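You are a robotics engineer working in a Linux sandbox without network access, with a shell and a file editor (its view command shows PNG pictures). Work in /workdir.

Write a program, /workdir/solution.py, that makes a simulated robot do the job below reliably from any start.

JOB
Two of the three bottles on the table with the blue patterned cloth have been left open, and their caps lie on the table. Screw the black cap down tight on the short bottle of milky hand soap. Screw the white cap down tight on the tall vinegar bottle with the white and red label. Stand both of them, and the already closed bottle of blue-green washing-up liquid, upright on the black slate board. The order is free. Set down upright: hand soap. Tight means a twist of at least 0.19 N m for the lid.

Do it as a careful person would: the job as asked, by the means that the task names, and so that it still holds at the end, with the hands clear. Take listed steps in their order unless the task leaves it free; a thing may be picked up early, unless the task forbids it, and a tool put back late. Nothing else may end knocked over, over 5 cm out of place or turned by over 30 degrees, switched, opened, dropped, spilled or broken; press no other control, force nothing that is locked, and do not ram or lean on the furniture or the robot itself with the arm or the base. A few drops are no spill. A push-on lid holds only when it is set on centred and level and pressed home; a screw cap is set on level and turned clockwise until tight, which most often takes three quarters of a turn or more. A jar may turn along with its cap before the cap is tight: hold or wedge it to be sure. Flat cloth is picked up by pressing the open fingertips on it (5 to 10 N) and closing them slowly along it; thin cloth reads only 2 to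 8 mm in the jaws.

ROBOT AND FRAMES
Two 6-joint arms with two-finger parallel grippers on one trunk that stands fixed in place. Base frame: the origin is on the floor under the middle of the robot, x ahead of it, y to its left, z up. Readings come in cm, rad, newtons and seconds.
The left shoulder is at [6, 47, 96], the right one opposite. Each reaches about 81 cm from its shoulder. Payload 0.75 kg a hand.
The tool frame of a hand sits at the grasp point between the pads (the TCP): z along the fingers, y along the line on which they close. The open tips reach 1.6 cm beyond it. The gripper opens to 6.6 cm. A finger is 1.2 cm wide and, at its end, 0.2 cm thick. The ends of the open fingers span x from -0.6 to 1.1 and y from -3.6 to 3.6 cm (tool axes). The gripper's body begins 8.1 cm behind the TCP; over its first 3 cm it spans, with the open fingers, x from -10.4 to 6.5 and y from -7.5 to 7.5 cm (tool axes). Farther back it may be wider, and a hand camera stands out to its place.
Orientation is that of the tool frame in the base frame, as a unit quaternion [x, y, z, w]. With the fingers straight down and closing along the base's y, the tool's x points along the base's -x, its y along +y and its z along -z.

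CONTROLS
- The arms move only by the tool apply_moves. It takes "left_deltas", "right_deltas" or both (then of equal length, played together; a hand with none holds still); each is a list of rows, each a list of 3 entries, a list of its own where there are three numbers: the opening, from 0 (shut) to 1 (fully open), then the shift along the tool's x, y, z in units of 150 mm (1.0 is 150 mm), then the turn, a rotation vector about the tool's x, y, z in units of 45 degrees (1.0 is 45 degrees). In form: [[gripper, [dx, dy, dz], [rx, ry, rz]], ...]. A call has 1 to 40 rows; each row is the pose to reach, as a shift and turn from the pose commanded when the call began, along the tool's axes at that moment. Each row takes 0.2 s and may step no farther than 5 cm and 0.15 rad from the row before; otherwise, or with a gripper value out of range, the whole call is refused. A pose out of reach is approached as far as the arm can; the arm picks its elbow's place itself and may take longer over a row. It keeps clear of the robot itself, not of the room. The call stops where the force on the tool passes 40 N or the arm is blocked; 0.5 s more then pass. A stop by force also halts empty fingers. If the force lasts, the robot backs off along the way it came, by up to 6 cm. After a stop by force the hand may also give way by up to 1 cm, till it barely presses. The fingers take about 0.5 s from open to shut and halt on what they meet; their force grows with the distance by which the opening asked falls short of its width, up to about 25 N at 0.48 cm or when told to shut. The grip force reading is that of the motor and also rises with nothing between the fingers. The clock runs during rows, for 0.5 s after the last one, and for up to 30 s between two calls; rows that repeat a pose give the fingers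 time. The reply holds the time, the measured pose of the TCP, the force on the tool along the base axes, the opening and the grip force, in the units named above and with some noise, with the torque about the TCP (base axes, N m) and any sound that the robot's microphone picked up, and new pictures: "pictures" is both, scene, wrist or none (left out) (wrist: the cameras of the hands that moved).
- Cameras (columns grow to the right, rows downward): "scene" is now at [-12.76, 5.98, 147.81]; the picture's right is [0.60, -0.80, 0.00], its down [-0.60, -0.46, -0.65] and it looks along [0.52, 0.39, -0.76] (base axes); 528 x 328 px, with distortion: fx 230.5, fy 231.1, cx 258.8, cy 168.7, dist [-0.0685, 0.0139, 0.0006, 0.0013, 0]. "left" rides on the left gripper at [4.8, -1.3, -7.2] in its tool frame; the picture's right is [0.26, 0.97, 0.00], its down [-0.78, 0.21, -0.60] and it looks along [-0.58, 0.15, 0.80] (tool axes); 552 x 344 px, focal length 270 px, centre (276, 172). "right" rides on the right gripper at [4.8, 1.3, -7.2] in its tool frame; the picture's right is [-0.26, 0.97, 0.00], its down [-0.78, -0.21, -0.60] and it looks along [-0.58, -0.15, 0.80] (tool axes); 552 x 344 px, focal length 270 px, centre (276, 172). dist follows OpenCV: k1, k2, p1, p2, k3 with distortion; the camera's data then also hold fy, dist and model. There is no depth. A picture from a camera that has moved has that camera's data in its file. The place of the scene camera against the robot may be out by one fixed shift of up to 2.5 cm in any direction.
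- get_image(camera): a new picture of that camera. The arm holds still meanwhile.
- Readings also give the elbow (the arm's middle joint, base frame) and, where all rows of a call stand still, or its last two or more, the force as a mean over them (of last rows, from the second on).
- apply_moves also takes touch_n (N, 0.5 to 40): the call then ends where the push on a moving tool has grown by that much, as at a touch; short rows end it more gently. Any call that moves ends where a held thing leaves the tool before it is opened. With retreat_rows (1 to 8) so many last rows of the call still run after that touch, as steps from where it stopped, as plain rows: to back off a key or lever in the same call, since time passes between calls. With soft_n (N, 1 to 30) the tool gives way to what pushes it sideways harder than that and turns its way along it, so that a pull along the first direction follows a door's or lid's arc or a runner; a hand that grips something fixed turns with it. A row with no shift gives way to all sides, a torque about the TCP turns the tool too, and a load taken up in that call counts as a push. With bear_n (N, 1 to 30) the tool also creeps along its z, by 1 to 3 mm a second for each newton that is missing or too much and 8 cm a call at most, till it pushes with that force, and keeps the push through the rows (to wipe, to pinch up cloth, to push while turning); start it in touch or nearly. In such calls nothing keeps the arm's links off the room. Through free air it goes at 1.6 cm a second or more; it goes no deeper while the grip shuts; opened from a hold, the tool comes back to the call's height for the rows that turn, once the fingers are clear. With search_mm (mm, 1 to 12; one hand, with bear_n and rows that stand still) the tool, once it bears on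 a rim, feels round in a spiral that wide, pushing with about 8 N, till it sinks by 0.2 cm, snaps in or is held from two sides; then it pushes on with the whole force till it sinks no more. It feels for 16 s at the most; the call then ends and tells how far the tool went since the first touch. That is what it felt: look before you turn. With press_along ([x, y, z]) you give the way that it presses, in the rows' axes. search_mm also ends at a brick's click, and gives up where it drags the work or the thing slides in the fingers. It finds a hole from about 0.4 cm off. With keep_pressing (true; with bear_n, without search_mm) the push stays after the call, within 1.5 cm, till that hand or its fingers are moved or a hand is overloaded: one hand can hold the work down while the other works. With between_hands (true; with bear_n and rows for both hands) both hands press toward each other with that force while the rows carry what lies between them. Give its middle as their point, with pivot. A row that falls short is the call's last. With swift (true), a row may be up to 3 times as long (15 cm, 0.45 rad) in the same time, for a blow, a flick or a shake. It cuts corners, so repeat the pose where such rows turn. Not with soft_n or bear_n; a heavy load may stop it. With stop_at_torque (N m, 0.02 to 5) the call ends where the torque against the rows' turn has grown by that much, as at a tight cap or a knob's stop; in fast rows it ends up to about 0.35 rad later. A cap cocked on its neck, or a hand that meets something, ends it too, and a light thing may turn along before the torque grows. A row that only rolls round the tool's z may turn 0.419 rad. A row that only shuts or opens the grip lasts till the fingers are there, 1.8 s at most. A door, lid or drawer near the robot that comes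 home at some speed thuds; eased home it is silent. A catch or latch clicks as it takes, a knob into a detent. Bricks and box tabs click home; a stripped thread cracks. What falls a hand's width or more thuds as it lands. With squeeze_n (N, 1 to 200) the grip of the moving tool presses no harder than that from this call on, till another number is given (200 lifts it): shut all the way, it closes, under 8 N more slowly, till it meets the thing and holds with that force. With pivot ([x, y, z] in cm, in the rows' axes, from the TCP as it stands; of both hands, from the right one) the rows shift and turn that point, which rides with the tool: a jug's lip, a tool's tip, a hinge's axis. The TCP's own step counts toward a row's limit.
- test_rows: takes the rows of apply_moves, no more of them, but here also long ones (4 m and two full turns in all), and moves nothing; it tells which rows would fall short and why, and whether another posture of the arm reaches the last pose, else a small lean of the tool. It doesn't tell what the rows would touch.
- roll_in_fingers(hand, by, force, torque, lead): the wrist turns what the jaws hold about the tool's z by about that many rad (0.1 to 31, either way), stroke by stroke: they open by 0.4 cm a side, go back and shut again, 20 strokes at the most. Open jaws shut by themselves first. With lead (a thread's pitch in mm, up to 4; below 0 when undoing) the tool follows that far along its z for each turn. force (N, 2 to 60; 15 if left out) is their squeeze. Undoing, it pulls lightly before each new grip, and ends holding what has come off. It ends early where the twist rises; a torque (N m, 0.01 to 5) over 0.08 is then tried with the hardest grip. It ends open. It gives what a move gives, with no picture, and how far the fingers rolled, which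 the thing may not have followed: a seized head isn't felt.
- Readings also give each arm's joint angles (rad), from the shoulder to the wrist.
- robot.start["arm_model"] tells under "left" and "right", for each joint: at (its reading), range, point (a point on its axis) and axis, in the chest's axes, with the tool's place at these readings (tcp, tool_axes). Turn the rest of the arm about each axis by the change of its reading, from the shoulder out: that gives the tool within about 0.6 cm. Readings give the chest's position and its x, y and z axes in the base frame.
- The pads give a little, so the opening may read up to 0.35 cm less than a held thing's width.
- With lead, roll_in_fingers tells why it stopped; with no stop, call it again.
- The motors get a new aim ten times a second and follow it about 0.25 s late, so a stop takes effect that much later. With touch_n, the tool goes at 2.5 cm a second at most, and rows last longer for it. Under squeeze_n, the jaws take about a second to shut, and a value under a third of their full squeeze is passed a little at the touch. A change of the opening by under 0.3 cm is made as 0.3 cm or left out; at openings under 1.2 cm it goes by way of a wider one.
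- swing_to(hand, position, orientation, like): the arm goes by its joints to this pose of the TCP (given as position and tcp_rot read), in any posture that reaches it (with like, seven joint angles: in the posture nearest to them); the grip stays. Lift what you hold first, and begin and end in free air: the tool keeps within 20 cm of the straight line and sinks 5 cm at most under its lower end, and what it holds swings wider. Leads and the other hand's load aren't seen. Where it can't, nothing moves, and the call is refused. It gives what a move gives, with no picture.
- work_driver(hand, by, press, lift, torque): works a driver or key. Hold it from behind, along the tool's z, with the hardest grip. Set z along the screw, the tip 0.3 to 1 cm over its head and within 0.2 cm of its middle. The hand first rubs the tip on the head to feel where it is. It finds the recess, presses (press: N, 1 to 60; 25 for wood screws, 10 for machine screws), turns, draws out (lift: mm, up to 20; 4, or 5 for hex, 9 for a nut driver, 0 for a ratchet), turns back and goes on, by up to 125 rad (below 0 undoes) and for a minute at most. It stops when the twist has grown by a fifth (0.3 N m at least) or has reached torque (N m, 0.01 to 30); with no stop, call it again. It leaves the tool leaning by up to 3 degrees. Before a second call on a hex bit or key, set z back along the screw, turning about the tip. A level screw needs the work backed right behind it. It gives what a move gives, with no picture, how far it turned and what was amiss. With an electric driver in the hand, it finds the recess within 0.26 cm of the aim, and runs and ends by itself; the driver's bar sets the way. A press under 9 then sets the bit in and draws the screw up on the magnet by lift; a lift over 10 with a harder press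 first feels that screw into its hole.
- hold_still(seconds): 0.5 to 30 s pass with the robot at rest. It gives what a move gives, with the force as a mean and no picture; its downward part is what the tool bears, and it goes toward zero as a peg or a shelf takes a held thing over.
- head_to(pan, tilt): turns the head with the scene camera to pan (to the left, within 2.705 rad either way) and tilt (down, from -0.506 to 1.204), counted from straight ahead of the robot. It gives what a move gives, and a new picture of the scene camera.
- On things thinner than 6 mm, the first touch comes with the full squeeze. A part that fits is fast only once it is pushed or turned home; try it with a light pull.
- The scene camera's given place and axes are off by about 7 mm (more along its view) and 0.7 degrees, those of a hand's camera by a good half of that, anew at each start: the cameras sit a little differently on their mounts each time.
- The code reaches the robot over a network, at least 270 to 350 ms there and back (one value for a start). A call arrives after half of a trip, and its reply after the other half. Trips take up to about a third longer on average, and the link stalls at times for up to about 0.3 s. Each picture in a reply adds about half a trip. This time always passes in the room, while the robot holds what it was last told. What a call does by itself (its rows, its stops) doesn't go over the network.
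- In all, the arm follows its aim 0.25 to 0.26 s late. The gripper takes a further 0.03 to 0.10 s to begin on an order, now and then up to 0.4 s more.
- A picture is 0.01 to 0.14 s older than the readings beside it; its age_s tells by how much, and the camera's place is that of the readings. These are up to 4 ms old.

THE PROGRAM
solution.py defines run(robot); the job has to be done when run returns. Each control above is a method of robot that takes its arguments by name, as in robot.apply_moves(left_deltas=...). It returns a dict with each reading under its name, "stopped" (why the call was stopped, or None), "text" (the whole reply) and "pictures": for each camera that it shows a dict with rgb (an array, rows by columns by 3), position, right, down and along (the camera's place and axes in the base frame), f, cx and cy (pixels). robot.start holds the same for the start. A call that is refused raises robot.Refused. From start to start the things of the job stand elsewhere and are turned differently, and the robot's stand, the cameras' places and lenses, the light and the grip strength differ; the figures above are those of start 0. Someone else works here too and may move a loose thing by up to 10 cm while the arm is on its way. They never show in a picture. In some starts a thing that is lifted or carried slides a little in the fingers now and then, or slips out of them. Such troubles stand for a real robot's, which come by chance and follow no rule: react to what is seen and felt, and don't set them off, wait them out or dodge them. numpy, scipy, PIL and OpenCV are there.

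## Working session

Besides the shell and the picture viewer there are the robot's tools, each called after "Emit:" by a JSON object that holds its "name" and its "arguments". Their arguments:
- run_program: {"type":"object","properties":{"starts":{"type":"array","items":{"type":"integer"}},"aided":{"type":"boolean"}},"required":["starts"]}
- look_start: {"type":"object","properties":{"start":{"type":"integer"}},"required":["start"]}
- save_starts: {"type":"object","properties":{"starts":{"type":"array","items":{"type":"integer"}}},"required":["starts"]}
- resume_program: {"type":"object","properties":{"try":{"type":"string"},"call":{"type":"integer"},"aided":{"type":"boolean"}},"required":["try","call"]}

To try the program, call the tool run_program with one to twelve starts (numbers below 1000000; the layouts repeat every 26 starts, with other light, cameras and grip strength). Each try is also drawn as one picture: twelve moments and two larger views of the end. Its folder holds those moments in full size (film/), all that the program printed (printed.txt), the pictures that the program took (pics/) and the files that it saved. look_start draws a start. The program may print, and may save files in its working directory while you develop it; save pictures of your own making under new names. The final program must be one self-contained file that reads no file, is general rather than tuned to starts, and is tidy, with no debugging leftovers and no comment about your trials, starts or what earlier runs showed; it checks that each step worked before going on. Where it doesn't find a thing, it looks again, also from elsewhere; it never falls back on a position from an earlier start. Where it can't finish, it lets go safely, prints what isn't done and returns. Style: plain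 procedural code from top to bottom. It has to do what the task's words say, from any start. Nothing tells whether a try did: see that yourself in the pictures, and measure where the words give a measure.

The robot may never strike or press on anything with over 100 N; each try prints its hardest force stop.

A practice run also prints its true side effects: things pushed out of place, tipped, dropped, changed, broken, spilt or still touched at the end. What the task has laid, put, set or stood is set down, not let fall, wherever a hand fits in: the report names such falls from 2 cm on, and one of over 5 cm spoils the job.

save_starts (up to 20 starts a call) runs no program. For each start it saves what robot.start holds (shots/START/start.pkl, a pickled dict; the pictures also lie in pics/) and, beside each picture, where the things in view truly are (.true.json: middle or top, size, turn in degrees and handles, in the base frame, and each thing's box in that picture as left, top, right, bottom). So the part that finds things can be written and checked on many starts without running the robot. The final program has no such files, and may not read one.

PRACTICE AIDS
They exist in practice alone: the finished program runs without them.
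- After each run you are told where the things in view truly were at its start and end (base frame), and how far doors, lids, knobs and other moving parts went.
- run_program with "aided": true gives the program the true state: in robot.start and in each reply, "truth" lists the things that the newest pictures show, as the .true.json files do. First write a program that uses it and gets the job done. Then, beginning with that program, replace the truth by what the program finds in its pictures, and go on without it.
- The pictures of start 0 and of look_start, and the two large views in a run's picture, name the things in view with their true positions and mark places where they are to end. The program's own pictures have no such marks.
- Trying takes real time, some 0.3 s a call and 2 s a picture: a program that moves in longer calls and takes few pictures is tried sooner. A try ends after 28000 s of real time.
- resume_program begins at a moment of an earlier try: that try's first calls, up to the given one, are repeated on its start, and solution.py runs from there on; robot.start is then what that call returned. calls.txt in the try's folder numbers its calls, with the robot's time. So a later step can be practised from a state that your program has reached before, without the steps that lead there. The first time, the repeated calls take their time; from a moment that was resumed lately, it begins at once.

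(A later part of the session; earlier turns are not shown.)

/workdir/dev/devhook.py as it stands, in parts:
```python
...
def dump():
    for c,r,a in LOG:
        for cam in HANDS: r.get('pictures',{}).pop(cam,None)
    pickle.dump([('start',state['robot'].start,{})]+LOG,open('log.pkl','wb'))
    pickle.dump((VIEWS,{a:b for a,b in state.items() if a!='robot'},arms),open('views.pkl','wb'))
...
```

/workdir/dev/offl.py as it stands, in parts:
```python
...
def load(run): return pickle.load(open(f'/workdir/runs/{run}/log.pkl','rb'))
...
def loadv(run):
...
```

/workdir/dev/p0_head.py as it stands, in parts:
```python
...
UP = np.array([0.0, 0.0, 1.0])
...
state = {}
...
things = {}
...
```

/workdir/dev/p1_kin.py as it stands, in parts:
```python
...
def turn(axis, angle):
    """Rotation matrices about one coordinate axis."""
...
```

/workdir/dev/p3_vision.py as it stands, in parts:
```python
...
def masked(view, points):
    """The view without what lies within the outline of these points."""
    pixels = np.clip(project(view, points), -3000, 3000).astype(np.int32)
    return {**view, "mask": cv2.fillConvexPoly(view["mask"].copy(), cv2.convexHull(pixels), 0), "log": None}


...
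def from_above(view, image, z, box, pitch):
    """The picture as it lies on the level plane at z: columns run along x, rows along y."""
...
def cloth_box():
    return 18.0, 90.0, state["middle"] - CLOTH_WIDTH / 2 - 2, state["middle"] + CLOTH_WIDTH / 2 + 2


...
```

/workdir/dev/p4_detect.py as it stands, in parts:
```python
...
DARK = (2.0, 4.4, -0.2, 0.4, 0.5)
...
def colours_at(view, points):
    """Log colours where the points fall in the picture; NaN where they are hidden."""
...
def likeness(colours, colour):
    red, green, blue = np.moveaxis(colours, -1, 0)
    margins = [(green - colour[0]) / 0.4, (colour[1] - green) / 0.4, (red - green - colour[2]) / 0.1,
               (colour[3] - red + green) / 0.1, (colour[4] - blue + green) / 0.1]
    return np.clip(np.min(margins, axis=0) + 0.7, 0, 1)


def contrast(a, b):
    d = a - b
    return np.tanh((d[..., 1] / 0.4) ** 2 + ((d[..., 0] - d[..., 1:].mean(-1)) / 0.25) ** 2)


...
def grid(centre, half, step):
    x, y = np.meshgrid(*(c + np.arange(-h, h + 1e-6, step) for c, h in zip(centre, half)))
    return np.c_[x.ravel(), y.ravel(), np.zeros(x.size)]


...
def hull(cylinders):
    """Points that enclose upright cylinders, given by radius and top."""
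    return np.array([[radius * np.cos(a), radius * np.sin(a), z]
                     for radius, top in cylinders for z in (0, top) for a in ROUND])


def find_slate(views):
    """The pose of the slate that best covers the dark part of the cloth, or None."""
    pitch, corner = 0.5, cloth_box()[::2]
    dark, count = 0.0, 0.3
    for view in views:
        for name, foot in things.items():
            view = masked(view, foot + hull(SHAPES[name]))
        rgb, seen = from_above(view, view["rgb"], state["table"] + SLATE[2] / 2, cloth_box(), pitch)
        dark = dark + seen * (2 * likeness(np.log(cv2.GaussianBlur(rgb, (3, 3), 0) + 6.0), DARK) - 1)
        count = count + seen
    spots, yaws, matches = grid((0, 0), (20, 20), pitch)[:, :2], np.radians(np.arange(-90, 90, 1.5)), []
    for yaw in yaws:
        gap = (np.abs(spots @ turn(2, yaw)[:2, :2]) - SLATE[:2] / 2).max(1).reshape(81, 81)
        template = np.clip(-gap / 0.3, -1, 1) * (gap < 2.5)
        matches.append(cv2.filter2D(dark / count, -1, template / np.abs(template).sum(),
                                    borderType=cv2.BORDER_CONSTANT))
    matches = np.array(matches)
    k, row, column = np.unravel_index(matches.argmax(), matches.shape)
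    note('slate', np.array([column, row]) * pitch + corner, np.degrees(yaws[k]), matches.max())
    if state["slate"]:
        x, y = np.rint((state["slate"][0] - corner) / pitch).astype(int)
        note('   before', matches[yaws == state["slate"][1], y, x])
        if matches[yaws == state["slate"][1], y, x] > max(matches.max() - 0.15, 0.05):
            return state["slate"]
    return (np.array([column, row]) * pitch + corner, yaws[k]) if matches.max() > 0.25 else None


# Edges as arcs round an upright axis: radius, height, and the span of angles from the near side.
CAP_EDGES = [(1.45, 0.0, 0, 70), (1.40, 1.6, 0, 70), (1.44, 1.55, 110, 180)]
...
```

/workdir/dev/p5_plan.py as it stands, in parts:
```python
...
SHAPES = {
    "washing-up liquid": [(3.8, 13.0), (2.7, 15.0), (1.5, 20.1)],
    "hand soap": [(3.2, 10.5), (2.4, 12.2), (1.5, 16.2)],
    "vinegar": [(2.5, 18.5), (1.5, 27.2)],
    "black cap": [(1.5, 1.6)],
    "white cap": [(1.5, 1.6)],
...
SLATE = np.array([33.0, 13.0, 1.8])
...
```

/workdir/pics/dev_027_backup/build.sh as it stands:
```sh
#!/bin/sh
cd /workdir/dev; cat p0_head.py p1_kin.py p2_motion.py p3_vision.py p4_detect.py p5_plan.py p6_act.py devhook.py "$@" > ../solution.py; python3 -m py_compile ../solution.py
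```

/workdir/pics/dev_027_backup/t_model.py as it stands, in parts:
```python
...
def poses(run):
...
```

```bash
cd /workdir; grep -h -E "Trouble|put back|\] ring|\] slate|before" runs/039_*/printed.txt | cut -c1-250
cat > dev/t_margin.py <<'EOF'
import numpy as np
R={'w':3.3,'h':3.15,'v':2.5}
D={
251332:((59,5,0),(65.5,4.2),(56.5,5.6),(46.7,5.4)),957244:((64,10,0),(69.8,11.8),(62,10.7),(53.4,10.9)),54078:((59,5,0),(66.7,6.6),(56.5,5.6),(48.5,5.2)),
930078:((63.4,-12.4,1),(71,-13.1),(62,-10.6),(53.1,-11.7)),657693:((60.4,1.7,175),(64,3),(56.8,1.2),(47.7,2.2)),191112:((64,-10,0),(69.2,-11),(60.4,-9.7),(51.3,-8.8)),
536777:((60.7,-2.9,171),(65.7,-3),(57.2,-1.2),(48.9,-1.6)),318181:((59,0,0),(62.4,1.3),(54.1,.5),(46.3,-1.9)),146882:((63.8,12.6,-174),(71.1,13.7),(61.1,12.4),(52.4,12.4)),
837222:((64,10,0),(69.5,10.9),(60.4,9.5),(52.6,10.7)),51537:((62.3,-5.2,-179),(66.5,-4.6),(58.9,-2.7),(50.9,-5.7)),
197313:((68.8,-17.8,173),(72.4,-18),(64.7,-14.5),(54.6,-15.5)),10:((64.7,9.2,179),(69.8,12),(61.8,9.1),(53.6,10.8)),20:((67.4,-10.6,2),(70.1,-9.8),(61.7,-12.5),(55.7,-7.0)),5:((62.3,-5.2,-179),(66.9,-5),(58.5,-2.6),(51,-6.3))}
for k,(s,*B) in D.items():
    a=np.radians(s[2]); M=np.array([[np.cos(a),-np.sin(a)],[np.sin(a),np.cos(a)]])
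    print(k,[round(float((np.array([16.5,6.5])-np.abs((np.array(b)-s[:2])@M)).min()-r),1) for b,r in zip(B,R.values())])
EOF
python3 dev/t_margin.py
```

```text
[32 91s] slate [65.   9.5] 0.00 0.71 
Trouble: FORCED alarm.
[109 311s] put back [32.35 26.86 75.05] washi [69.8, 12.0, 86.6] t0; slate [64.7, 9.2, 75.8] t0; hand  [37.5, 12.0, 82.8] t0; vineg [23.0, -8.2, 88.3] t0; lid [31.8, 27.0, 75.7] t0; lid [32.0, -7.0, 75.7] t0; lid [69.8, 12.0, 96.0] t0 
[143 429s] slate [65.   9.5] 0.00 0.59 
[143 429s]    before [0.59] 
Trouble: FORCED alarm.
[230 648s] put back [32.26 -7.15 75.05] washi [69.8, 12.0, 86.6] t0; slate [64.7, 9.2, 75.8] t0; hand  [61.8, 9.1, 84.6] t0; vineg [23.0, -8.2, 88.3] t0; lid [31.9, -7.0, 75.7] t0; lid [61.8, 9.1, 92.0] t0; lid [69.8, 12.0, 96.0] t0 
[265 757s] slate [65.   9.5] -1.50 0.64 
[265 757s]    before [0.63] 
[356 999s] slate [65.5  9.5] -1.50 0.53 
[356 999s]    before [0.53] 
[36 107s] slate [ 68.  -16.5] -6.00 0.29 
[36 107s] ring hand soap [(array([ 42.66, -14.27,  75.04]), np.float64(0.2137627692803454)), (array([ 42.66, -14.37,  75.04]), np.float64(0.2276218612045185))]  true [41.8, -14.3, 82.8] tilt 0 yaw 171.0
Trouble: FORCED alarm.
[98 293s] put back [37.77  2.03 75.04] washi [72.4, -18.0, 86.6] t0; slate [68.8, -17.8, 75.8] t0; hand  [31.5, 11.0, 82.8] t0; vineg [45.0, -23.0, 88.3] t0; lid [36.8, 2.0, 75.7] t0; lid [37.0, -32.0, 75.7] t0; lid [72.4, -18.0, 96.0] t0; bistr [59.
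[133 412s] slate [ 70. -17.] -6.00 0.49 
[133 412s]    before [0.4] 
Trouble: FORCED alarm.
[234 667s] put back [ 37.82 -32.02  75.04] washi [72.4, -18.0, 86.6] t0; slate [68.8, -17.8, 75.8] t0; hand  [64.7, -14.5, 84.6] t0; vineg [31.5, -13.8, 88.3] t0; lid [37.1, -32.0, 75.7] t0; lid [64.7, -14.5, 92.0] t0; lid [72.4, -18.0, 96.0] t0 
[267 768s] slate [ 70.  -17.5] -7.50 0.57 
[267 768s]    before [0.46] 
[357 1006s] slate [ 70.  -17.5] -6.00 0.52 
[357 1006s]    before [0.42] 
[35 95s] slate [ 67.5 -10. ] 0.00 0.76 
Trouble: FORCED alarm.
[98 285s] put back [31.64  7.44 75.03] washi [70.1, -9.8, 86.6] t0; slate [67.4, -10.6, 75.8] t0; hand  [41.9, 11.4, 82.8] t0; vineg [42.0, -24.0, 88.3] t0; lid [32.1, 7.1, 75.7] t0; lid [32.0, -27.0, 75.7] t0; lid [70.1, -9.8, 96.0] t0 
[132 395s] slate [ 67. -10.] 0.00 0.66 
[132 395s]    before [0.65] 
Trouble: FORCED alarm.
[232 651s] put back [ 31.54 -26.74  75.03] washi [70.1, -9.8, 86.6] t0; slate [67.4, -10.6, 75.8] t0; hand  [61.7, -12.5, 84.6] t0; vineg [32.9, -13.3, 88.3] t0; lid [32.1, -27.0, 75.7] t0; lid [61.7, -12.5, 92.0] t0; lid [70.1, -9.8, 96.0] t0 
[266 763s] slate [ 67.5 -10. ] 0.00 0.65 
[266 763s]    before [0.65] 
[358 1013s] slate [ 67. -10.] 3.00 0.49 
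[358 1013s]    before [0.49] 
[34 101s] slate [62.  -4.5] 0.00 0.83 
Trouble: FORCED alarm.
[82 263s] put back [31.66 17.33 75.06] washi [66.9, -5.0, 86.6] t0; slate [62.3, -5.2, 75.8] t0; hand  [42.0, 14.0, 82.8] t0; vineg [40.3, -6.9, 88.3] t0; lid [32.0, 16.9, 75.7] t0; lid [32.0, -17.0, 75.7] t0; lid [66.9, -5.0, 96.0] t0 
[116 390s] slate [62.  -4.5] 0.00 0.76 
[116 390s]    before [0.76] 
Trouble: FORCED alarm.
[217 657s] put back [ 31.64 -16.7   75.06] washi [66.9, -5.0, 86.6] t0; slate [62.3, -5.2, 75.8] t0; hand  [58.5, -2.6, 84.6] t0; vineg [25.2, -9.3, 88.3] t0; lid [32.2, -17.0, 75.7] t0; lid [58.5, -2.6, 92.0] t0; lid [66.9, -5.0, 96.0] t0 
[252 770s] slate [62. -4.] 0.00 0.66 
[252 770s]    before [0.66] 
[343 1017s] slate [62. -4.] 0.00 0.60 
[343 1017s]    before [0.6] 
251332 [2.4, 2.8, 1.7]
957244 [1.4, 2.7, 3.1]
54078 [1.6, 2.8, 3.5]
930078 [2.4, 1.5, 3.1]
657693 [1.6, 2.5, 1.3]
191112 [2.2, 3.0, 1.3]
536777 [2.5, 2.2, 2.1]
318181 [1.9, 2.9, 1.3]
146882 [2.9, 3.3, 2.6]
837222 [2.3, 2.9, 2.6]
51537 [2.7, 0.8, 2.6]
197313 [3.0, 0.6, -0.4]
10 [0.3, 3.2, 2.6]
20 [2.5, 1.7, -0.0]
5 [3.1, 0.7, 2.7]
```

```bash
cd /workdir/dev; ls ../shots | tr '\n' ' '; cat > t_sl0.py <<'EOF'
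from offl import *
import re
def note(*a): pass
out=[]
for d in sorted(glob.glob('/workdir/runs/0[23][24589]_*')):
    run=os.path.basename(d)
    if run[:3] not in('028','032','034','035','038','039') or not os.path.exists(d+'/views.pkl'): continue
    s=int(run.split('start')[1])%26; T={}
    for f in glob.glob(f'/workdir/shots/{s}/pics/*.true.json'):
        for t in json.load(open(f))['things']: T[t['name'].split()[0]]=t
    V=loadv(run); W=[]
    for v in V:
        if v['things'] or 'survey' not in v['by']: break
        W.append(v)
    th=V[len(W)]['things']
    g=np.mean([th[k][:2]-T[n]['centre'][:2] for k,n in(('hand soap','hand'),('vinegar','vinegar'),('washing-up liquid','washing-up'))],0)
    W=[{k:v[k] for k in('camera','rgb','mask','lens','t','R','log')} for v in W]
    out.append((run,W,state['table'],state['middle'],th,V[len(W)]['slate'],np.array(T['slate']['centre'][:2])+g,np.radians((T['slate']['yaw']+90)%180-90)))
    e=out[-1]; print(run,len(W),g,e[5][0]-e[6],'%.1f'%np.degrees(e[5][1]-e[7]),T['slate'].get('size'))
pickle.dump(out,open('/workdir/pics/slates.pkl','wb'))
EOF
python3 t_sl0.py
```

```text
0 1 10 11 12 13 14 15 16 17 18 19 2 20 21 22 23 24 25 26 27 28 29 3 30 31 32 33 34 35 36 37 38 39 4 5 6 7 8 9 028_start26 13 [-0.2   0.03] [0.3  0.77] 0.5 [33.0, 13.0, 1.8]
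028_start27 14 [-0.07 -0.44] [ 0.07 -0.06] 0.0 [33.0, 13.0, 1.8]
028_start28 13 [ 0.09 -0.34] [0.41 0.34] 0.0 [33.0, 13.0, 1.8]
028_start29 13 [0.23 0.48] [0.07 0.82] 0.5 [33.0, 13.0, 1.8]
028_start30 14 [-0.65 -0.05] [0.15 0.25] -2.0 [33.0, 13.0, 1.8]
028_start31 14 [-0.36  0.2 ] [0.06 0.5 ] -1.0 [33.0, 13.0, 1.8]
028_start32 14 [-0.1   0.61] [0.2  0.79] -1.0 [33.0, 13.0, 1.8]
028_start33 14 [-0.07  0.24] [0.37 0.66] 0.0 [33.0, 13.0, 1.8]
028_start34 13 [-0.04  0.16] [0.24 0.74] 1.5 [33.0, 13.0, 1.8]
028_start35 14 [-0.36  0.31] [0.36 0.69] 0.0 [33.0, 13.0, 1.8]
028_start36 13 [ 0.4  -0.24] [-0.1   0.54] 1.0 [33.0, 13.0, 1.8]
028_start37 14 [-0.42  0.42] [-0.08  0.58] 0.0 [33.0, 13.0, 1.8]
032_start38 14 [0.02 0.1 ] [-0.02  0.4 ] 0.0 [33.0, 13.0, 1.8]
032_start39 14 [0.49 0.16] [0.01 0.84] 0.0 [33.0, 13.0, 1.8]
032_start40 14 [ 0.42 -0.23] [ 0.08 -0.07] 0.5 [33.0, 13.0, 1.8]
032_start41 13 [-0.2   0.09] [0.4  0.81] -1.0 [33.0, 13.0, 1.8]
032_start42 14 [ 0.46 -0.22] [0.54 0.22] 0.0 [33.0, 13.0, 1.8]
032_start43 14 [-0.12  0.13] [0.12 0.37] 0.0 [33.0, 13.0, 1.8]
032_start44 14 [-0.59  0.18] [0.09 0.82] 0.5 [33.0, 13.0, 1.8]
032_start45 14 [-0.09 -0.38] [0.09 0.38] 0.0 [33.0, 13.0, 1.8]
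032_start46 14 [-0.42  0.35] [0.52 0.25] -2.0 [33.0, 13.0, 1.8]
032_start47 13 [0.05 0.4 ] [0.45 1.2 ] 0.5 [33.0, 13.0, 1.8]
032_start50 14 [ 0.51 -0.22] [0.49 0.22] 0.0 [33.0, 13.0, 1.8]
032_start51 14 [0.89 0.02] [-0.19  0.78] -0.5 [33.0, 13.0, 1.8]
034_start12998 14 [ 0.58 -0.22] [-0.08  0.22] 0.0 [33.0, 13.0, 1.8]
034_start190275 14 [-0.01  0.26] [0.31 0.64] 0.0 [33.0, 13.0, 1.8]
034_start277740 13 [-0.03  0.06] [0.23 0.84] 1.5 [33.0, 13.0, 1.8]
034_start366582 13 [-0.07  0.03] [0.27 0.37] 0.0 [33.0, 13.0, 1.8]
034_start455863 14 [-0.41  0.25] [0.11 0.95] -1.0 [33.0, 13.0, 1.8]
034_start524469 14 [ 0.3  -0.06] [0.3  0.36] 0.5 [33.0, 13.0, 1.8]
034_start5309 14 [-0.33  0.18] [0.03 0.52] -1.0 [33.0, 13.0, 1.8]
034_start608351 13 [0.26 0.57] [0.04 0.73] -1.0 [33.0, 13.0, 1.8]
034_start731204 14 [-0.1   0.61] [0.2  0.79] -1.0 [33.0, 13.0, 1.8]
034_start843126 14 [ 0.54 -0.17] [-0.04  0.17] 0.0 [33.0, 13.0, 1.8]
034_start90417 13 [-0.18  0.07] [0.38 0.83] -1.0 [33.0, 13.0, 1.8]
034_start999113 14 [-0.44  0.42] [-0.06  0.58] 0.0 [33.0, 13.0, 1.8]
035_start52 13 [-0.15  0.03] [0.25 0.77] -1.0 [33.0, 13.0, 1.8]
035_start53 14 [ 0.03 -0.53] [0.47 0.03] 0.0 [33.0, 13.0, 1.8]
035_start54 13 [ 0.08 -0.22] [0.42 0.72] 0.0 [33.0, 13.0, 1.8]
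035_start55 14 [0.24 0.55] [0.06 0.75] 0.5 [33.0, 13.0, 1.8]
035_start56 14 [-0.66 -0.01] [0.16 0.21] -2.0 [33.0, 13.0, 1.8]
035_start57 14 [-0.37  0.18] [-0.43  0.52] -1.0 [33.0, 13.0, 1.8]
035_start58 14 [-0.1   0.64] [0.2  0.76] -1.0 [33.0, 13.0, 1.8]
035_start59 14 [-0.05  0.27] [0.35 0.63] 0.0 [33.0, 13.0, 1.8]
035_start60 13 [-0.04  0.09] [0.24 0.31] 0.0 [33.0, 13.0, 1.8]
035_start61 14 [-0.4  -2.06] [0.4  3.06] 0.0 [33.0, 13.0, 1.8]
035_start62 13 [ 0.44 -0.27] [0.36 0.57] -0.5 [33.0, 13.0, 1.8]
035_start63 14 [-0.42  0.39] [0.42 0.61] 0.0 [33.0, 13.0, 1.8]
038_start197313 14 [ 0.94 -0.07] [-1.74  1.37] 1.0 [33.0, 13.0, 1.8]
039_start10 13 [ 0.44 -0.22] [-0.14  0.52] 1.0 [33.0, 13.0, 1.8]
039_start197313 14 [ 0.86 -0.09] [-1.66  1.39] 1.0 [33.0, 13.0, 1.8]
039_start20 14 [-0.41  0.37] [0.51 0.23] -2.0 [33.0, 13.0, 1.8]
039_start5 14 [-0.4   0.23] [0.1  0.47] -1.0 [33.0, 13.0, 1.8]
```

```bash
cd /workdir/dev; cat > t_sl1.py <<'EOF'
from offl import *
D=pickle.load(open('/workdir/pics/slates.pkl','rb'))
RIM=np.array([[u*SLATE[0]/2,s*SLATE[1]/2,0,s] for s in(-1,1) for u in np.linspace(-0.92,0.92,20)]+[[s*SLATE[0]/2,u*SLATE[1]/2,s,0] for s in(-1,1) for u in np.linspace(-0.85,0.85,10)])
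def sup(views,poses,reach,mode):
    frames=turn(2,poses[:,2])[...,:2]
    points=RIM[:,:2]@np.swapaxes(frames,1,2)+(poses*[1,1,0])[:,None]; normals=RIM[:,2:]@np.swapaxes(frames,1,2)
    total=0
    for view in views:
        far=((view['t']-points)*normals).sum(-1,keepdims=True)<0
        if mode[0]=='b': edge=points+(state['table']+SLATE[2]*far)*UP
        else: edge=points+(state['table']+SLATE[2])*UP
        inside,outside=(colours_at(view,edge+s*reach*normals) for s in(-1,1))
        if mode[1]=='c': f=likeness(inside,DARK)*contrast(inside,outside)
        if mode[1]=='r': f=np.clip(((inside[...,0]-inside[...,1:].mean(-1))-(outside[...,0]-outside[...,1:].mean(-1)))/0.5,0,1)
        if mode[1]=='n': f=np.tanh(np.linalg.norm(inside-outside,axis=-1)/0.6)
        if mode[0]=='f': f=f*far[...,0]
        total=total+np.nansum(f,1)
    return total
for mode in sys.argv[1:]:
  E=[]; t0=time.time()
  for run,W,table,middle,th,sl,tc,ty in D:
    if run=='035_start61': continue
    state.update(table=table,middle=middle); rng=np.random.default_rng(0)
    views=[]
    for v in W:
        for n,f in th.items(): v=masked(v,f+hull(SHAPES[n]))
        views.append(v)
    best=np.r_[sl[0],sl[1]]
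    for scale,reach in((1,0.6),(0.3,0.3),(0.12,0.25)):
        P=best+scale*np.array([2.2,2.2,0.07])*rng.uniform(-1,1,(500,3))
        best=P[sup(views,P,reach,mode).argmax()]
    E.append(np.r_[best[:2]-tc,np.degrees(best[2]-ty)])
    if np.abs(E[-1]/[1,1,3]).max()>0.6: print('  ',run,E[-1])
  E=np.array(E); print(mode,'mean',E.mean(0),'sd',E.std(0),'max',np.abs(E).max(0),'%.1fs each'%((time.time()-t0)/len(E)),flush=True)
EOF
(timeout 570 python3 t_sl1.py bc fc tn > /tmp/s0.txt 2>&1 &); timeout 570 python3 t_sl1.py br fr fn > /tmp/s1.txt 2>&1; sleep 5; cat /tmp/s0.txt /tmp/s1.txt
```

```text
   028_start29 [0.51 0.69 0.32]
   028_start30 [ 0.35  0.68 -0.33]
   028_start32 [-0.77  0.28  0.64]
   028_start35 [0.26 0.88 0.84]
   028_start36 [ 0.39  0.61 -0.4 ]
   032_start38 [ 0.13  0.72 -0.34]
   032_start41 [ 0.54  0.9  -0.23]
   032_start44 [-0.69  0.2   0.61]
   032_start47 [0.19 0.64 1.21]
   032_start50 [ 0.24  0.63 -0.14]
   034_start90417 [0.4  0.66 0.65]
   035_start53 [-0.88 -0.38 -0.7 ]
   035_start56 [ 0.19  0.69 -0.24]
   035_start58 [-0.79  0.03  0.47]
   035_start59 [0.29 0.86 0.88]
   035_start62 [0.25 0.91 0.32]
   038_start197313 [0.37 0.55 2.44]
   039_start5 [0.15 0.85 0.59]
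bc mean [ 0.19  0.27 -0.01] sd [0.32 0.35 0.75] max [0.88 0.91 2.44] 0.3s each
   028_start28 [-0.13  0.62 -0.74]
   028_start29 [0.02 0.63 0.26]
   028_start31 [-0.75  0.03  0.68]
   028_start32 [-0.82  0.14 -0.92]
   028_start34 [-0.84  0.04 -0.92]
   028_start35 [-0.65  0.35 -0.8 ]
   032_start41 [-0.93  0.8  -0.68]
   032_start44 [-0.65  0.96  0.36]
   032_start45 [ 0.29 -0.17 -2.1 ]
   032_start46 [-0.9  -0.09  0.93]
   032_start47 [-0.84  0.52 -0.43]
   032_start50 [-0.78  0.46 -0.84]
   032_start51 [-0.96  0.11 -1.15]
   034_start12998 [-0.72 -0.21 -0.82]
   034_start277740 [-0.76  0.32  0.1 ]
   034_start455863 [-1.06  0.01 -0.47]
   034_start524469 [-0.62 -0.13 -0.61]
   034_start731204 [-0.83  0.61 -0.43]
   034_start90417 [-0.8   0.79 -0.73]
   035_start52 [-0.85 -0.01 -0.65]
   035_start53 [-0.91  0.25 -0.83]
   035_start55 [-0.67  0.1  -0.18]
   035_start56 [0.28 0.78 0.47]
   035_start58 [-0.86  0.1  -0.24]
   035_start59 [-0.69  0.21  0.97]
   035_start62 [-0.56 -0.15 -2.24]
   039_start20 [-0.6   0.47  1.57]
   039_start5 [-0.89  0.76  1.17]
fc mean [-0.4   0.27 -0.34] sd [0.43 0.29 0.86] max [1.06 0.96 2.24] 0.3s each
   028_start27 [-0.72  0.06 -0.17]
   028_start29 [-0.08  0.76  0.76]
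   028_start31 [-0.69  0.34  0.31]
   028_start32 [-0.55  0.3   1.85]
   028_start35 [-0.63  0.21  0.09]
   028_start36 [-0.99  0.46  0.63]
   032_start41 [-0.85  0.23  0.83]
   032_start44 [-0.65  0.76  0.56]
   032_start45 [-0.66  0.27 -0.22]
   032_start46 [-0.76  0.55  0.34]
   032_start50 [-0.71  0.34 -0.26]
   032_start51 [-1.01  0.73  0.34]
   034_start190275 [-0.83  0.26  0.38]
   034_start277740 [-0.65  0.38  0.17]
   034_start455863 [-0.48  0.61 -0.26]
   034_start524469 [-0.67  0.4   0.17]
   034_start731204 [-0.33  0.8   0.49]
   034_start90417 [-0.38  0.74  0.07]
   035_start53 [-0.85 -0.4  -1.14]
   035_start55 [-0.26  0.78  0.13]
   035_start56 [-0.84  0.49 -0.06]
   035_start57 [-0.36  0.82  2.84]
   035_start58 [-0.72  0.13  0.66]
   035_start59 [-0.7   0.87  0.54]
   035_start63 [-0.65  0.64  0.68]
   039_start10 [-0.97  0.43 -0.14]
   039_start20 [-0.66  0.35 -0.08]
   039_start5 [-0.69  0.64  0.11]
tn mean [-0.44  0.39  0.2 ] sd [0.3  0.25 0.67] max [1.01 0.87 2.84] 0.3s each
   032_start40 [ 0.63 -0.36 -0.92]
   032_start47 [0.64 0.46 0.45]
   034_start277740 [ 0.63  0.11 -0.43]
br mean [ 0.17  0.12 -0.05] sd [0.23 0.18 0.4 ] max [0.64 0.49 1.02] 0.3s each
   028_start27 [-0.25 -0.36 -2.17]
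   028_start32 [-0.83  0.15  0.08]
   028_start34 [-1.07  0.04  2.58]
   032_start40 [-0.82 -0.41 -1.21]
   032_start46 [-0.9   0.01  0.31]
   032_start51 [-0.82  0.12  0.47]
   034_start277740 [-0.85 -0.02  0.08]
   034_start731204 [-0.76  0.19  0.42]
   035_start52 [-0.79  0.   -0.08]
   035_start62 [-0.39 -0.23 -2.49]
   039_start20 [-0.77  0.08  1.16]
fr mean [-0.24  0.08 -0.07] sd [0.34 0.19 0.76] max [1.07 0.45 2.58] 0.3s each
   028_start27 [-0.97  0.1  -1.72]
   028_start29 [-0.08  0.87  0.19]
   028_start30 [-0.21  0.63 -0.15]
   028_start31 [-0.74  0.87  0.4 ]
   028_start33 [-0.53  0.86  0.85]
   028_start34 [-0.6   0.54  3.27]
   028_start35 [-0.64  0.47 -0.89]
   028_start36 [-0.67  0.59 -0.92]
   032_start38 [-0.77  0.54 -1.53]
   032_start40 [ 1.71  0.34 -1.22]
   032_start41 [-0.72  0.79 -0.51]
   032_start42 [-0.62 -0.11 -0.53]
   032_start43 [-0.53  0.77  0.24]
   032_start44 [-0.62  0.92  0.57]
   032_start45 [-0.03 -0.06 -1.9 ]
   032_start46 [-0.75  0.67  0.33]
   032_start47 [-0.68  0.45  0.04]
   032_start50 [-0.7   0.42 -0.59]
   032_start51 [-0.86  0.73  0.81]
   034_start12998 [-0.76  0.25 -1.68]
   034_start190275 [-0.55  0.94  0.49]
   034_start277740 [-0.8  0.6 -0.3]
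   034_start455863 [-0.75  0.08  0.1 ]
   034_start524469 [-0.64  0.39  0.79]
   034_start5309 [-0.78  1.96 -4.84]
   034_start608351 [-0.42  0.93 -0.39]
   034_start731204 [-0.62  0.67 -0.25]
   034_start90417 [-0.76  0.72 -0.97]
   035_start52 [-0.86  0.14 -0.75]
   035_start53 [-0.78  0.16 -0.59]
   035_start55 [-0.57  0.48 -2.11]
   035_start56 [-0.65 -0.12 -3.04]
   035_start57 [-0.75  0.84  1.67]
   035_start58 [-0.62  0.77  0.67]
   035_start59 [-0.64  0.99  1.01]
   035_start60 [-0.67  0.28  1.42]
   035_start62 [-0.55  0.28 -2.06]
   038_start197313 [-0.57  0.72  0.54]
   039_start10 [-0.75  0.51 -0.08]
   039_start197313 [-0.55  0.67 -0.37]
   039_start20 [-0.83  0.35  1.83]
   039_start5 [-0.82  0.56  0.69]
fn mean [-0.54  0.52 -0.1 ] sd [0.39 0.35 1.32] max [1.71 1.96 4.84] 0.2s each
```

```bash
cd /workdir/dev; python3 - <<'EOF'
def between(f,a,b,new):
    s=open(f).read(); i=s.index(a); j=s.index(b,i); open(f,'w').write(s[:i]+new+s[j:])
between('p4_detect.py','def find_slate(','# Edges as arcs','''def trace_slate(views, centre, yaw):
    """Refine the slate's pose by its outline, where grey gives way to blue in light and in shade."""
    rim = np.array([[u, side, 0, side] for side in (-1, 1) for u in np.linspace(-0.92, 0.92, 20)]
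                   + [[side, u, side, 0] for side in (-1, 1) for u in np.linspace(-0.85, 0.85, 10)])
    best = np.r_[centre, yaw]
    for scale, reach in ((1.0, 0.6), (0.3, 0.3), (0.12, 0.25)):
        guesses = best + scale * state["random"].uniform(-1, 1, (800, 3)) * [2.2, 2.2, 0.07]
        frames = turn(2, -guesses[:, 2])[:, :2]
        points = (guesses * [1, 1, 0])[:, None] + (rim[:, :2] * SLATE[:2] / 2) @ frames
        normals, total = rim[:, 2:] @ frames, 0.0
        for view in views:
            far_side = ((view["t"] - points) * normals).sum(-1, keepdims=True) < 0
            edge = points + (state["table"] + SLATE[2] * far_side) * UP
            change = colours_at(view, edge - reach * normals) - colours_at(view, edge + reach * normals)
            total += np.nansum(np.clip(change @ [2, -1, -1], 0, 1), 1)
        best = guesses[total.argmax()]
    return best[:2], best[2]


def find_slate(views):
    """The pose of the slate that best covers the dark part of the cloth, or None."""
    for name, foot in things.items():
        views = [masked(view, foot + hull(SHAPES[name])) for view in views]
    pitch, corner = 0.5, cloth_box()[::2]
    dark, count = 0.0, 0.3
    for view in views:
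        rgb, seen = from_above(view, view["rgb"], state["table"] + SLATE[2] / 2, cloth_box(), pitch)
        dark = dark + seen * (2 * likeness(np.log(cv2.GaussianBlur(rgb, (3, 3), 0) + 6.0), DARK) - 1)
        count = count + seen
    spots, yaws, matches = grid((0, 0), (20, 20), pitch)[:, :2], np.radians(np.arange(-90, 90, 1.5)), []
    for yaw in yaws:
        gap = (np.abs(spots @ turn(2, yaw)[:2, :2]) - SLATE[:2] / 2).max(1).reshape(81, 81)
        template = np.clip(-gap / 0.3, -1, 1) * (gap < 2.5)
        matches.append(cv2.filter2D(dark / count, -1, template / np.abs(template).sum(),
                                    borderType=cv2.BORDER_CONSTANT))
    matches = np.array(matches)
    k, row, column = np.unravel_index(matches.argmax(), matches.shape)
    note('slate', np.array([column, row]) * pitch + corner, np.degrees(yaws[k]), matches.max())
    if state["slate"]:
        x, y = np.rint((state["slate"][0] - corner) / pitch).astype(int)
        if matches[np.abs(yaws - state["slate"][1]).argmin(), y, x] > max(matches.max() - 0.15, 0.05):
            return state["slate"]
    if matches.max() < 0.2:
        return None
    return trace_slate(views, np.array([column, row]) * pitch + corner, yaws[k])


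''')
EOF
cat > t_sl2.py <<'EOF'
from offl import *
N=[]
def note(*a): N.append(a)
D=pickle.load(open('/workdir/pics/slates.pkl','rb')); E=[]; F=[]
for run,W,table,middle,th,sl,tc,ty in D[int(sys.argv[1])::2]:
    if run=='035_start61': continue
    V=loadv(run); things.clear(); state.update(table=table,middle=middle,slate=None,random=np.random.default_rng(1))
    first=find_slate(W); E.append(np.r_[first[0]-tc,np.degrees(first[1]-ty),N[-1][3]])
    L=[v for v in V[-14:] if 'survey' in v['by'] and v['things']]
    if len(L)>10:
        things.update(L[0]['things']); state['slate']=first; last=find_slate(L); kept=last is first
        state['slate']=None; fresh=find_slate(L); F.append(np.r_[kept,fresh[0]-tc,np.degrees(fresh[1]-ty),N[-1][3]] if fresh else [kept,9,9,9,N[-1][3]])
        if not kept: print(run,'changed',last[0]-tc)
for X in(np.array(E),np.array(F)): print(len(X),'mean',X.mean(0),'sd',X.std(0),'min',X.min(0),'max',X.max(0))
EOF
(timeout 570 python3 t_sl2.py 0 > /tmp/s0.txt 2>&1 &); timeout 570 python3 t_sl2.py 1 > /tmp/s1.txt 2>&1; sleep 15; cat /tmp/s0.txt /tmp/s1.txt
```

```text
slate [68. 18.] 10.5 0.6812191741238739
Traceback (most recent call last):
  File "/workdir/dev/t_sl2.py", line 8, in <module>
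    first=find_slate(W); E.append(np.r_[first[0]-tc,np.degrees(first[1]-ty),N[-1][3]])
                                                                            ~^^^^
IndexError: list index out of range
slate [ 64.  -10.5] 0.0 0.6938084575738422
Traceback (most recent call last):
  File "/workdir/dev/t_sl2.py", line 8, in <module>
    first=find_slate(W); E.append(np.r_[first[0]-tc,np.degrees(first[1]-ty),N[-1][3]])
                                                                            ~^^^^
IndexError: list index out of range
```

```bash
cd /workdir/dev; sed -i '1s#.*#exec(open("/workdir/dev/offl.py").read())#' t_sl2.py
(timeout 550 python3 t_sl2.py 0 > /tmp/s0.txt 2>&1 &); timeout 550 python3 t_sl2.py 1 > /tmp/s1.txt 2>&1; sleep 15; cat /tmp/s0.txt /tmp/s1.txt
```

```text
27 mean [ 0.2   0.08 -0.07  0.71] sd [0.22 0.14 0.38 0.14] min [-0.13 -0.38 -1.21  0.28] max [0.59 0.28 0.63 0.85]
25 mean [ 1.    0.51  0.08 -0.11  0.55] sd [0.   0.14 0.15 0.37 0.06] min [ 1.    0.04 -0.31 -0.97  0.42] max [1.   0.77 0.37 0.48 0.73]
25 mean [ 0.19  0.15 -0.03  0.74] sd [0.23 0.21 0.45 0.1 ] min [-0.14 -0.37 -1.05  0.41] max [0.64 0.45 0.6  0.87]
24 mean [ 1.    0.45  0.13 -0.1   0.54] sd [0.   0.19 0.22 0.52 0.04] min [ 1.   -0.05 -0.37 -1.4   0.45] max [1.   0.75 0.46 0.62 0.63]
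```

```bash
cd /workdir
python3 dev/final.py; cp solution.py dev/final_040.py; grep -n -i -E "trial|debug|note\(|checkpoint|truth|open\(" solution.py; sed -n '/^def undone/,$p' solution.py; python3 -c "print([n%26 for n in [162078, 90509, 390382, 896441, 437211, 531782, 611197, 132146, 345453, 15375, 51360, 702051]])"
```

```text
unused top {'run'}
undefined set()
1516 lines; longest 113
def undone():
    return ([f"the {name} is not capped tight" for name in CAP_OF if name not in state["tight"]]
            + [f"the {name} does not stand on the slate" for name in NECK_GRIP if not is_placed(name)])


def advance(name):
    """Do the next step for one bottle; False if none can be done as things stand."""
    if name in state["tight"]:
        plan = plan_move(name, slate_places)
    else:
        cost, hand = min((work_cost(hand, name, things[name]), hand) for hand in HANDS)
        yaw = plan_hold(OTHER[hand], name, things[name])[1]
        if np.isfinite(cost) and not can_come_at(OTHER[hand], name, BODY_GRIP[name], yaw, HOLD_PITCH):
            return False
        plan = plan_move(name, work_places) if cost > 10 else None
        if np.isfinite(cost) and (plan is None or cost < plan["cost"] + 5):
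            cap_bottle(name, hand)
            return True
    if plan:
        move_bottle(name, plan)
    return plan is not None


def make_room(names):
    """Move a bottle out of a crowded place."""
    for name in state["random"].permutation(names):
        plan = plan_move(name, cloth_places)
        if plan and np.linalg.norm(plan["way"][-1, :2] - things[name][:2]) > 3:
            return move_bottle(name, plan)
    raise RuntimeError("what is left to do is out of reach")


def work(order):
    """Look at how things stand and go on step by step, until a fresh look finds nothing left to do."""
    if not state["calibrated"]:
        locate_cloth()
    for _ in range(3):
        locate_things()
        if not undone():
            return
        for _ in range(14):
            rest_both()
            names = [name for name in order if name not in state["tight"] or not is_placed(name)]
            if not names:
                break
            if not any(advance(name) for name in names):
                make_room(names)
    raise RuntimeError("the work does not get on")


def free_hands():
    """Set down what is held, let go of it and lift the hands clear."""
    for hand in sorted(HANDS, key=lambda hand: tool_pose(hand)[1][2, 2]):
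        if arms[hand]["load"] in NECK_GRIP:
            set_down(hand, 15)
        if tool_pose(hand)[1][2, 2] > -0.7 and tool_pose(hand)[0][2] < state["table"] + 31:
            draw_back(hand)
        elif not arms[hand]["load"]:
            let_go(hand, 5.0)
        rise(hand)
    for hand in HANDS:
        if arms[hand]["load"]:
            put_cap_back(hand)
            rise(hand)


def run(robot):
    state.update(robot=robot, reply=robot.start, table=TABLE, middle=0.0, slate=None, unsure=True,
                 calibrated=False, capped={"washing-up liquid"}, tight={"washing-up liquid"}, turned={},
                 doubted={}, random=np.random.default_rng(0))
    for hand in HANDS:
        set_up_arm(hand, robot.start)
    order = ["washing-up liquid", "hand soap", "vinegar"]
    for attempt in range(ATTEMPTS):
        try:
            if attempt:
                free_hands()
            work(order)
            print("Done.")
            return
        except (RuntimeError, ValueError, robot.Refused) as trouble:
            print(f"Trouble: {trouble}.")
            if attempt % 2:
                order.reverse()
    try:
        free_hands()
        rest_both()
    except (RuntimeError, ValueError, robot.Refused) as trouble:
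        print(f"Trouble while letting go: {trouble}.")
    print("Not done: " + "; ".join(undone() or ["the last look did not bear out the result"]) + ".")
[20, 3, 18, 13, 21, 4, 15, 14, 17, 9, 10, 25]
```

```bash
cd /workdir; wc -l solution.py; cmp solution.py dev/final_040.py && echo same; python3 -m py_compile solution.py && echo ok
```

```text
1516 solution.py
same
ok
```

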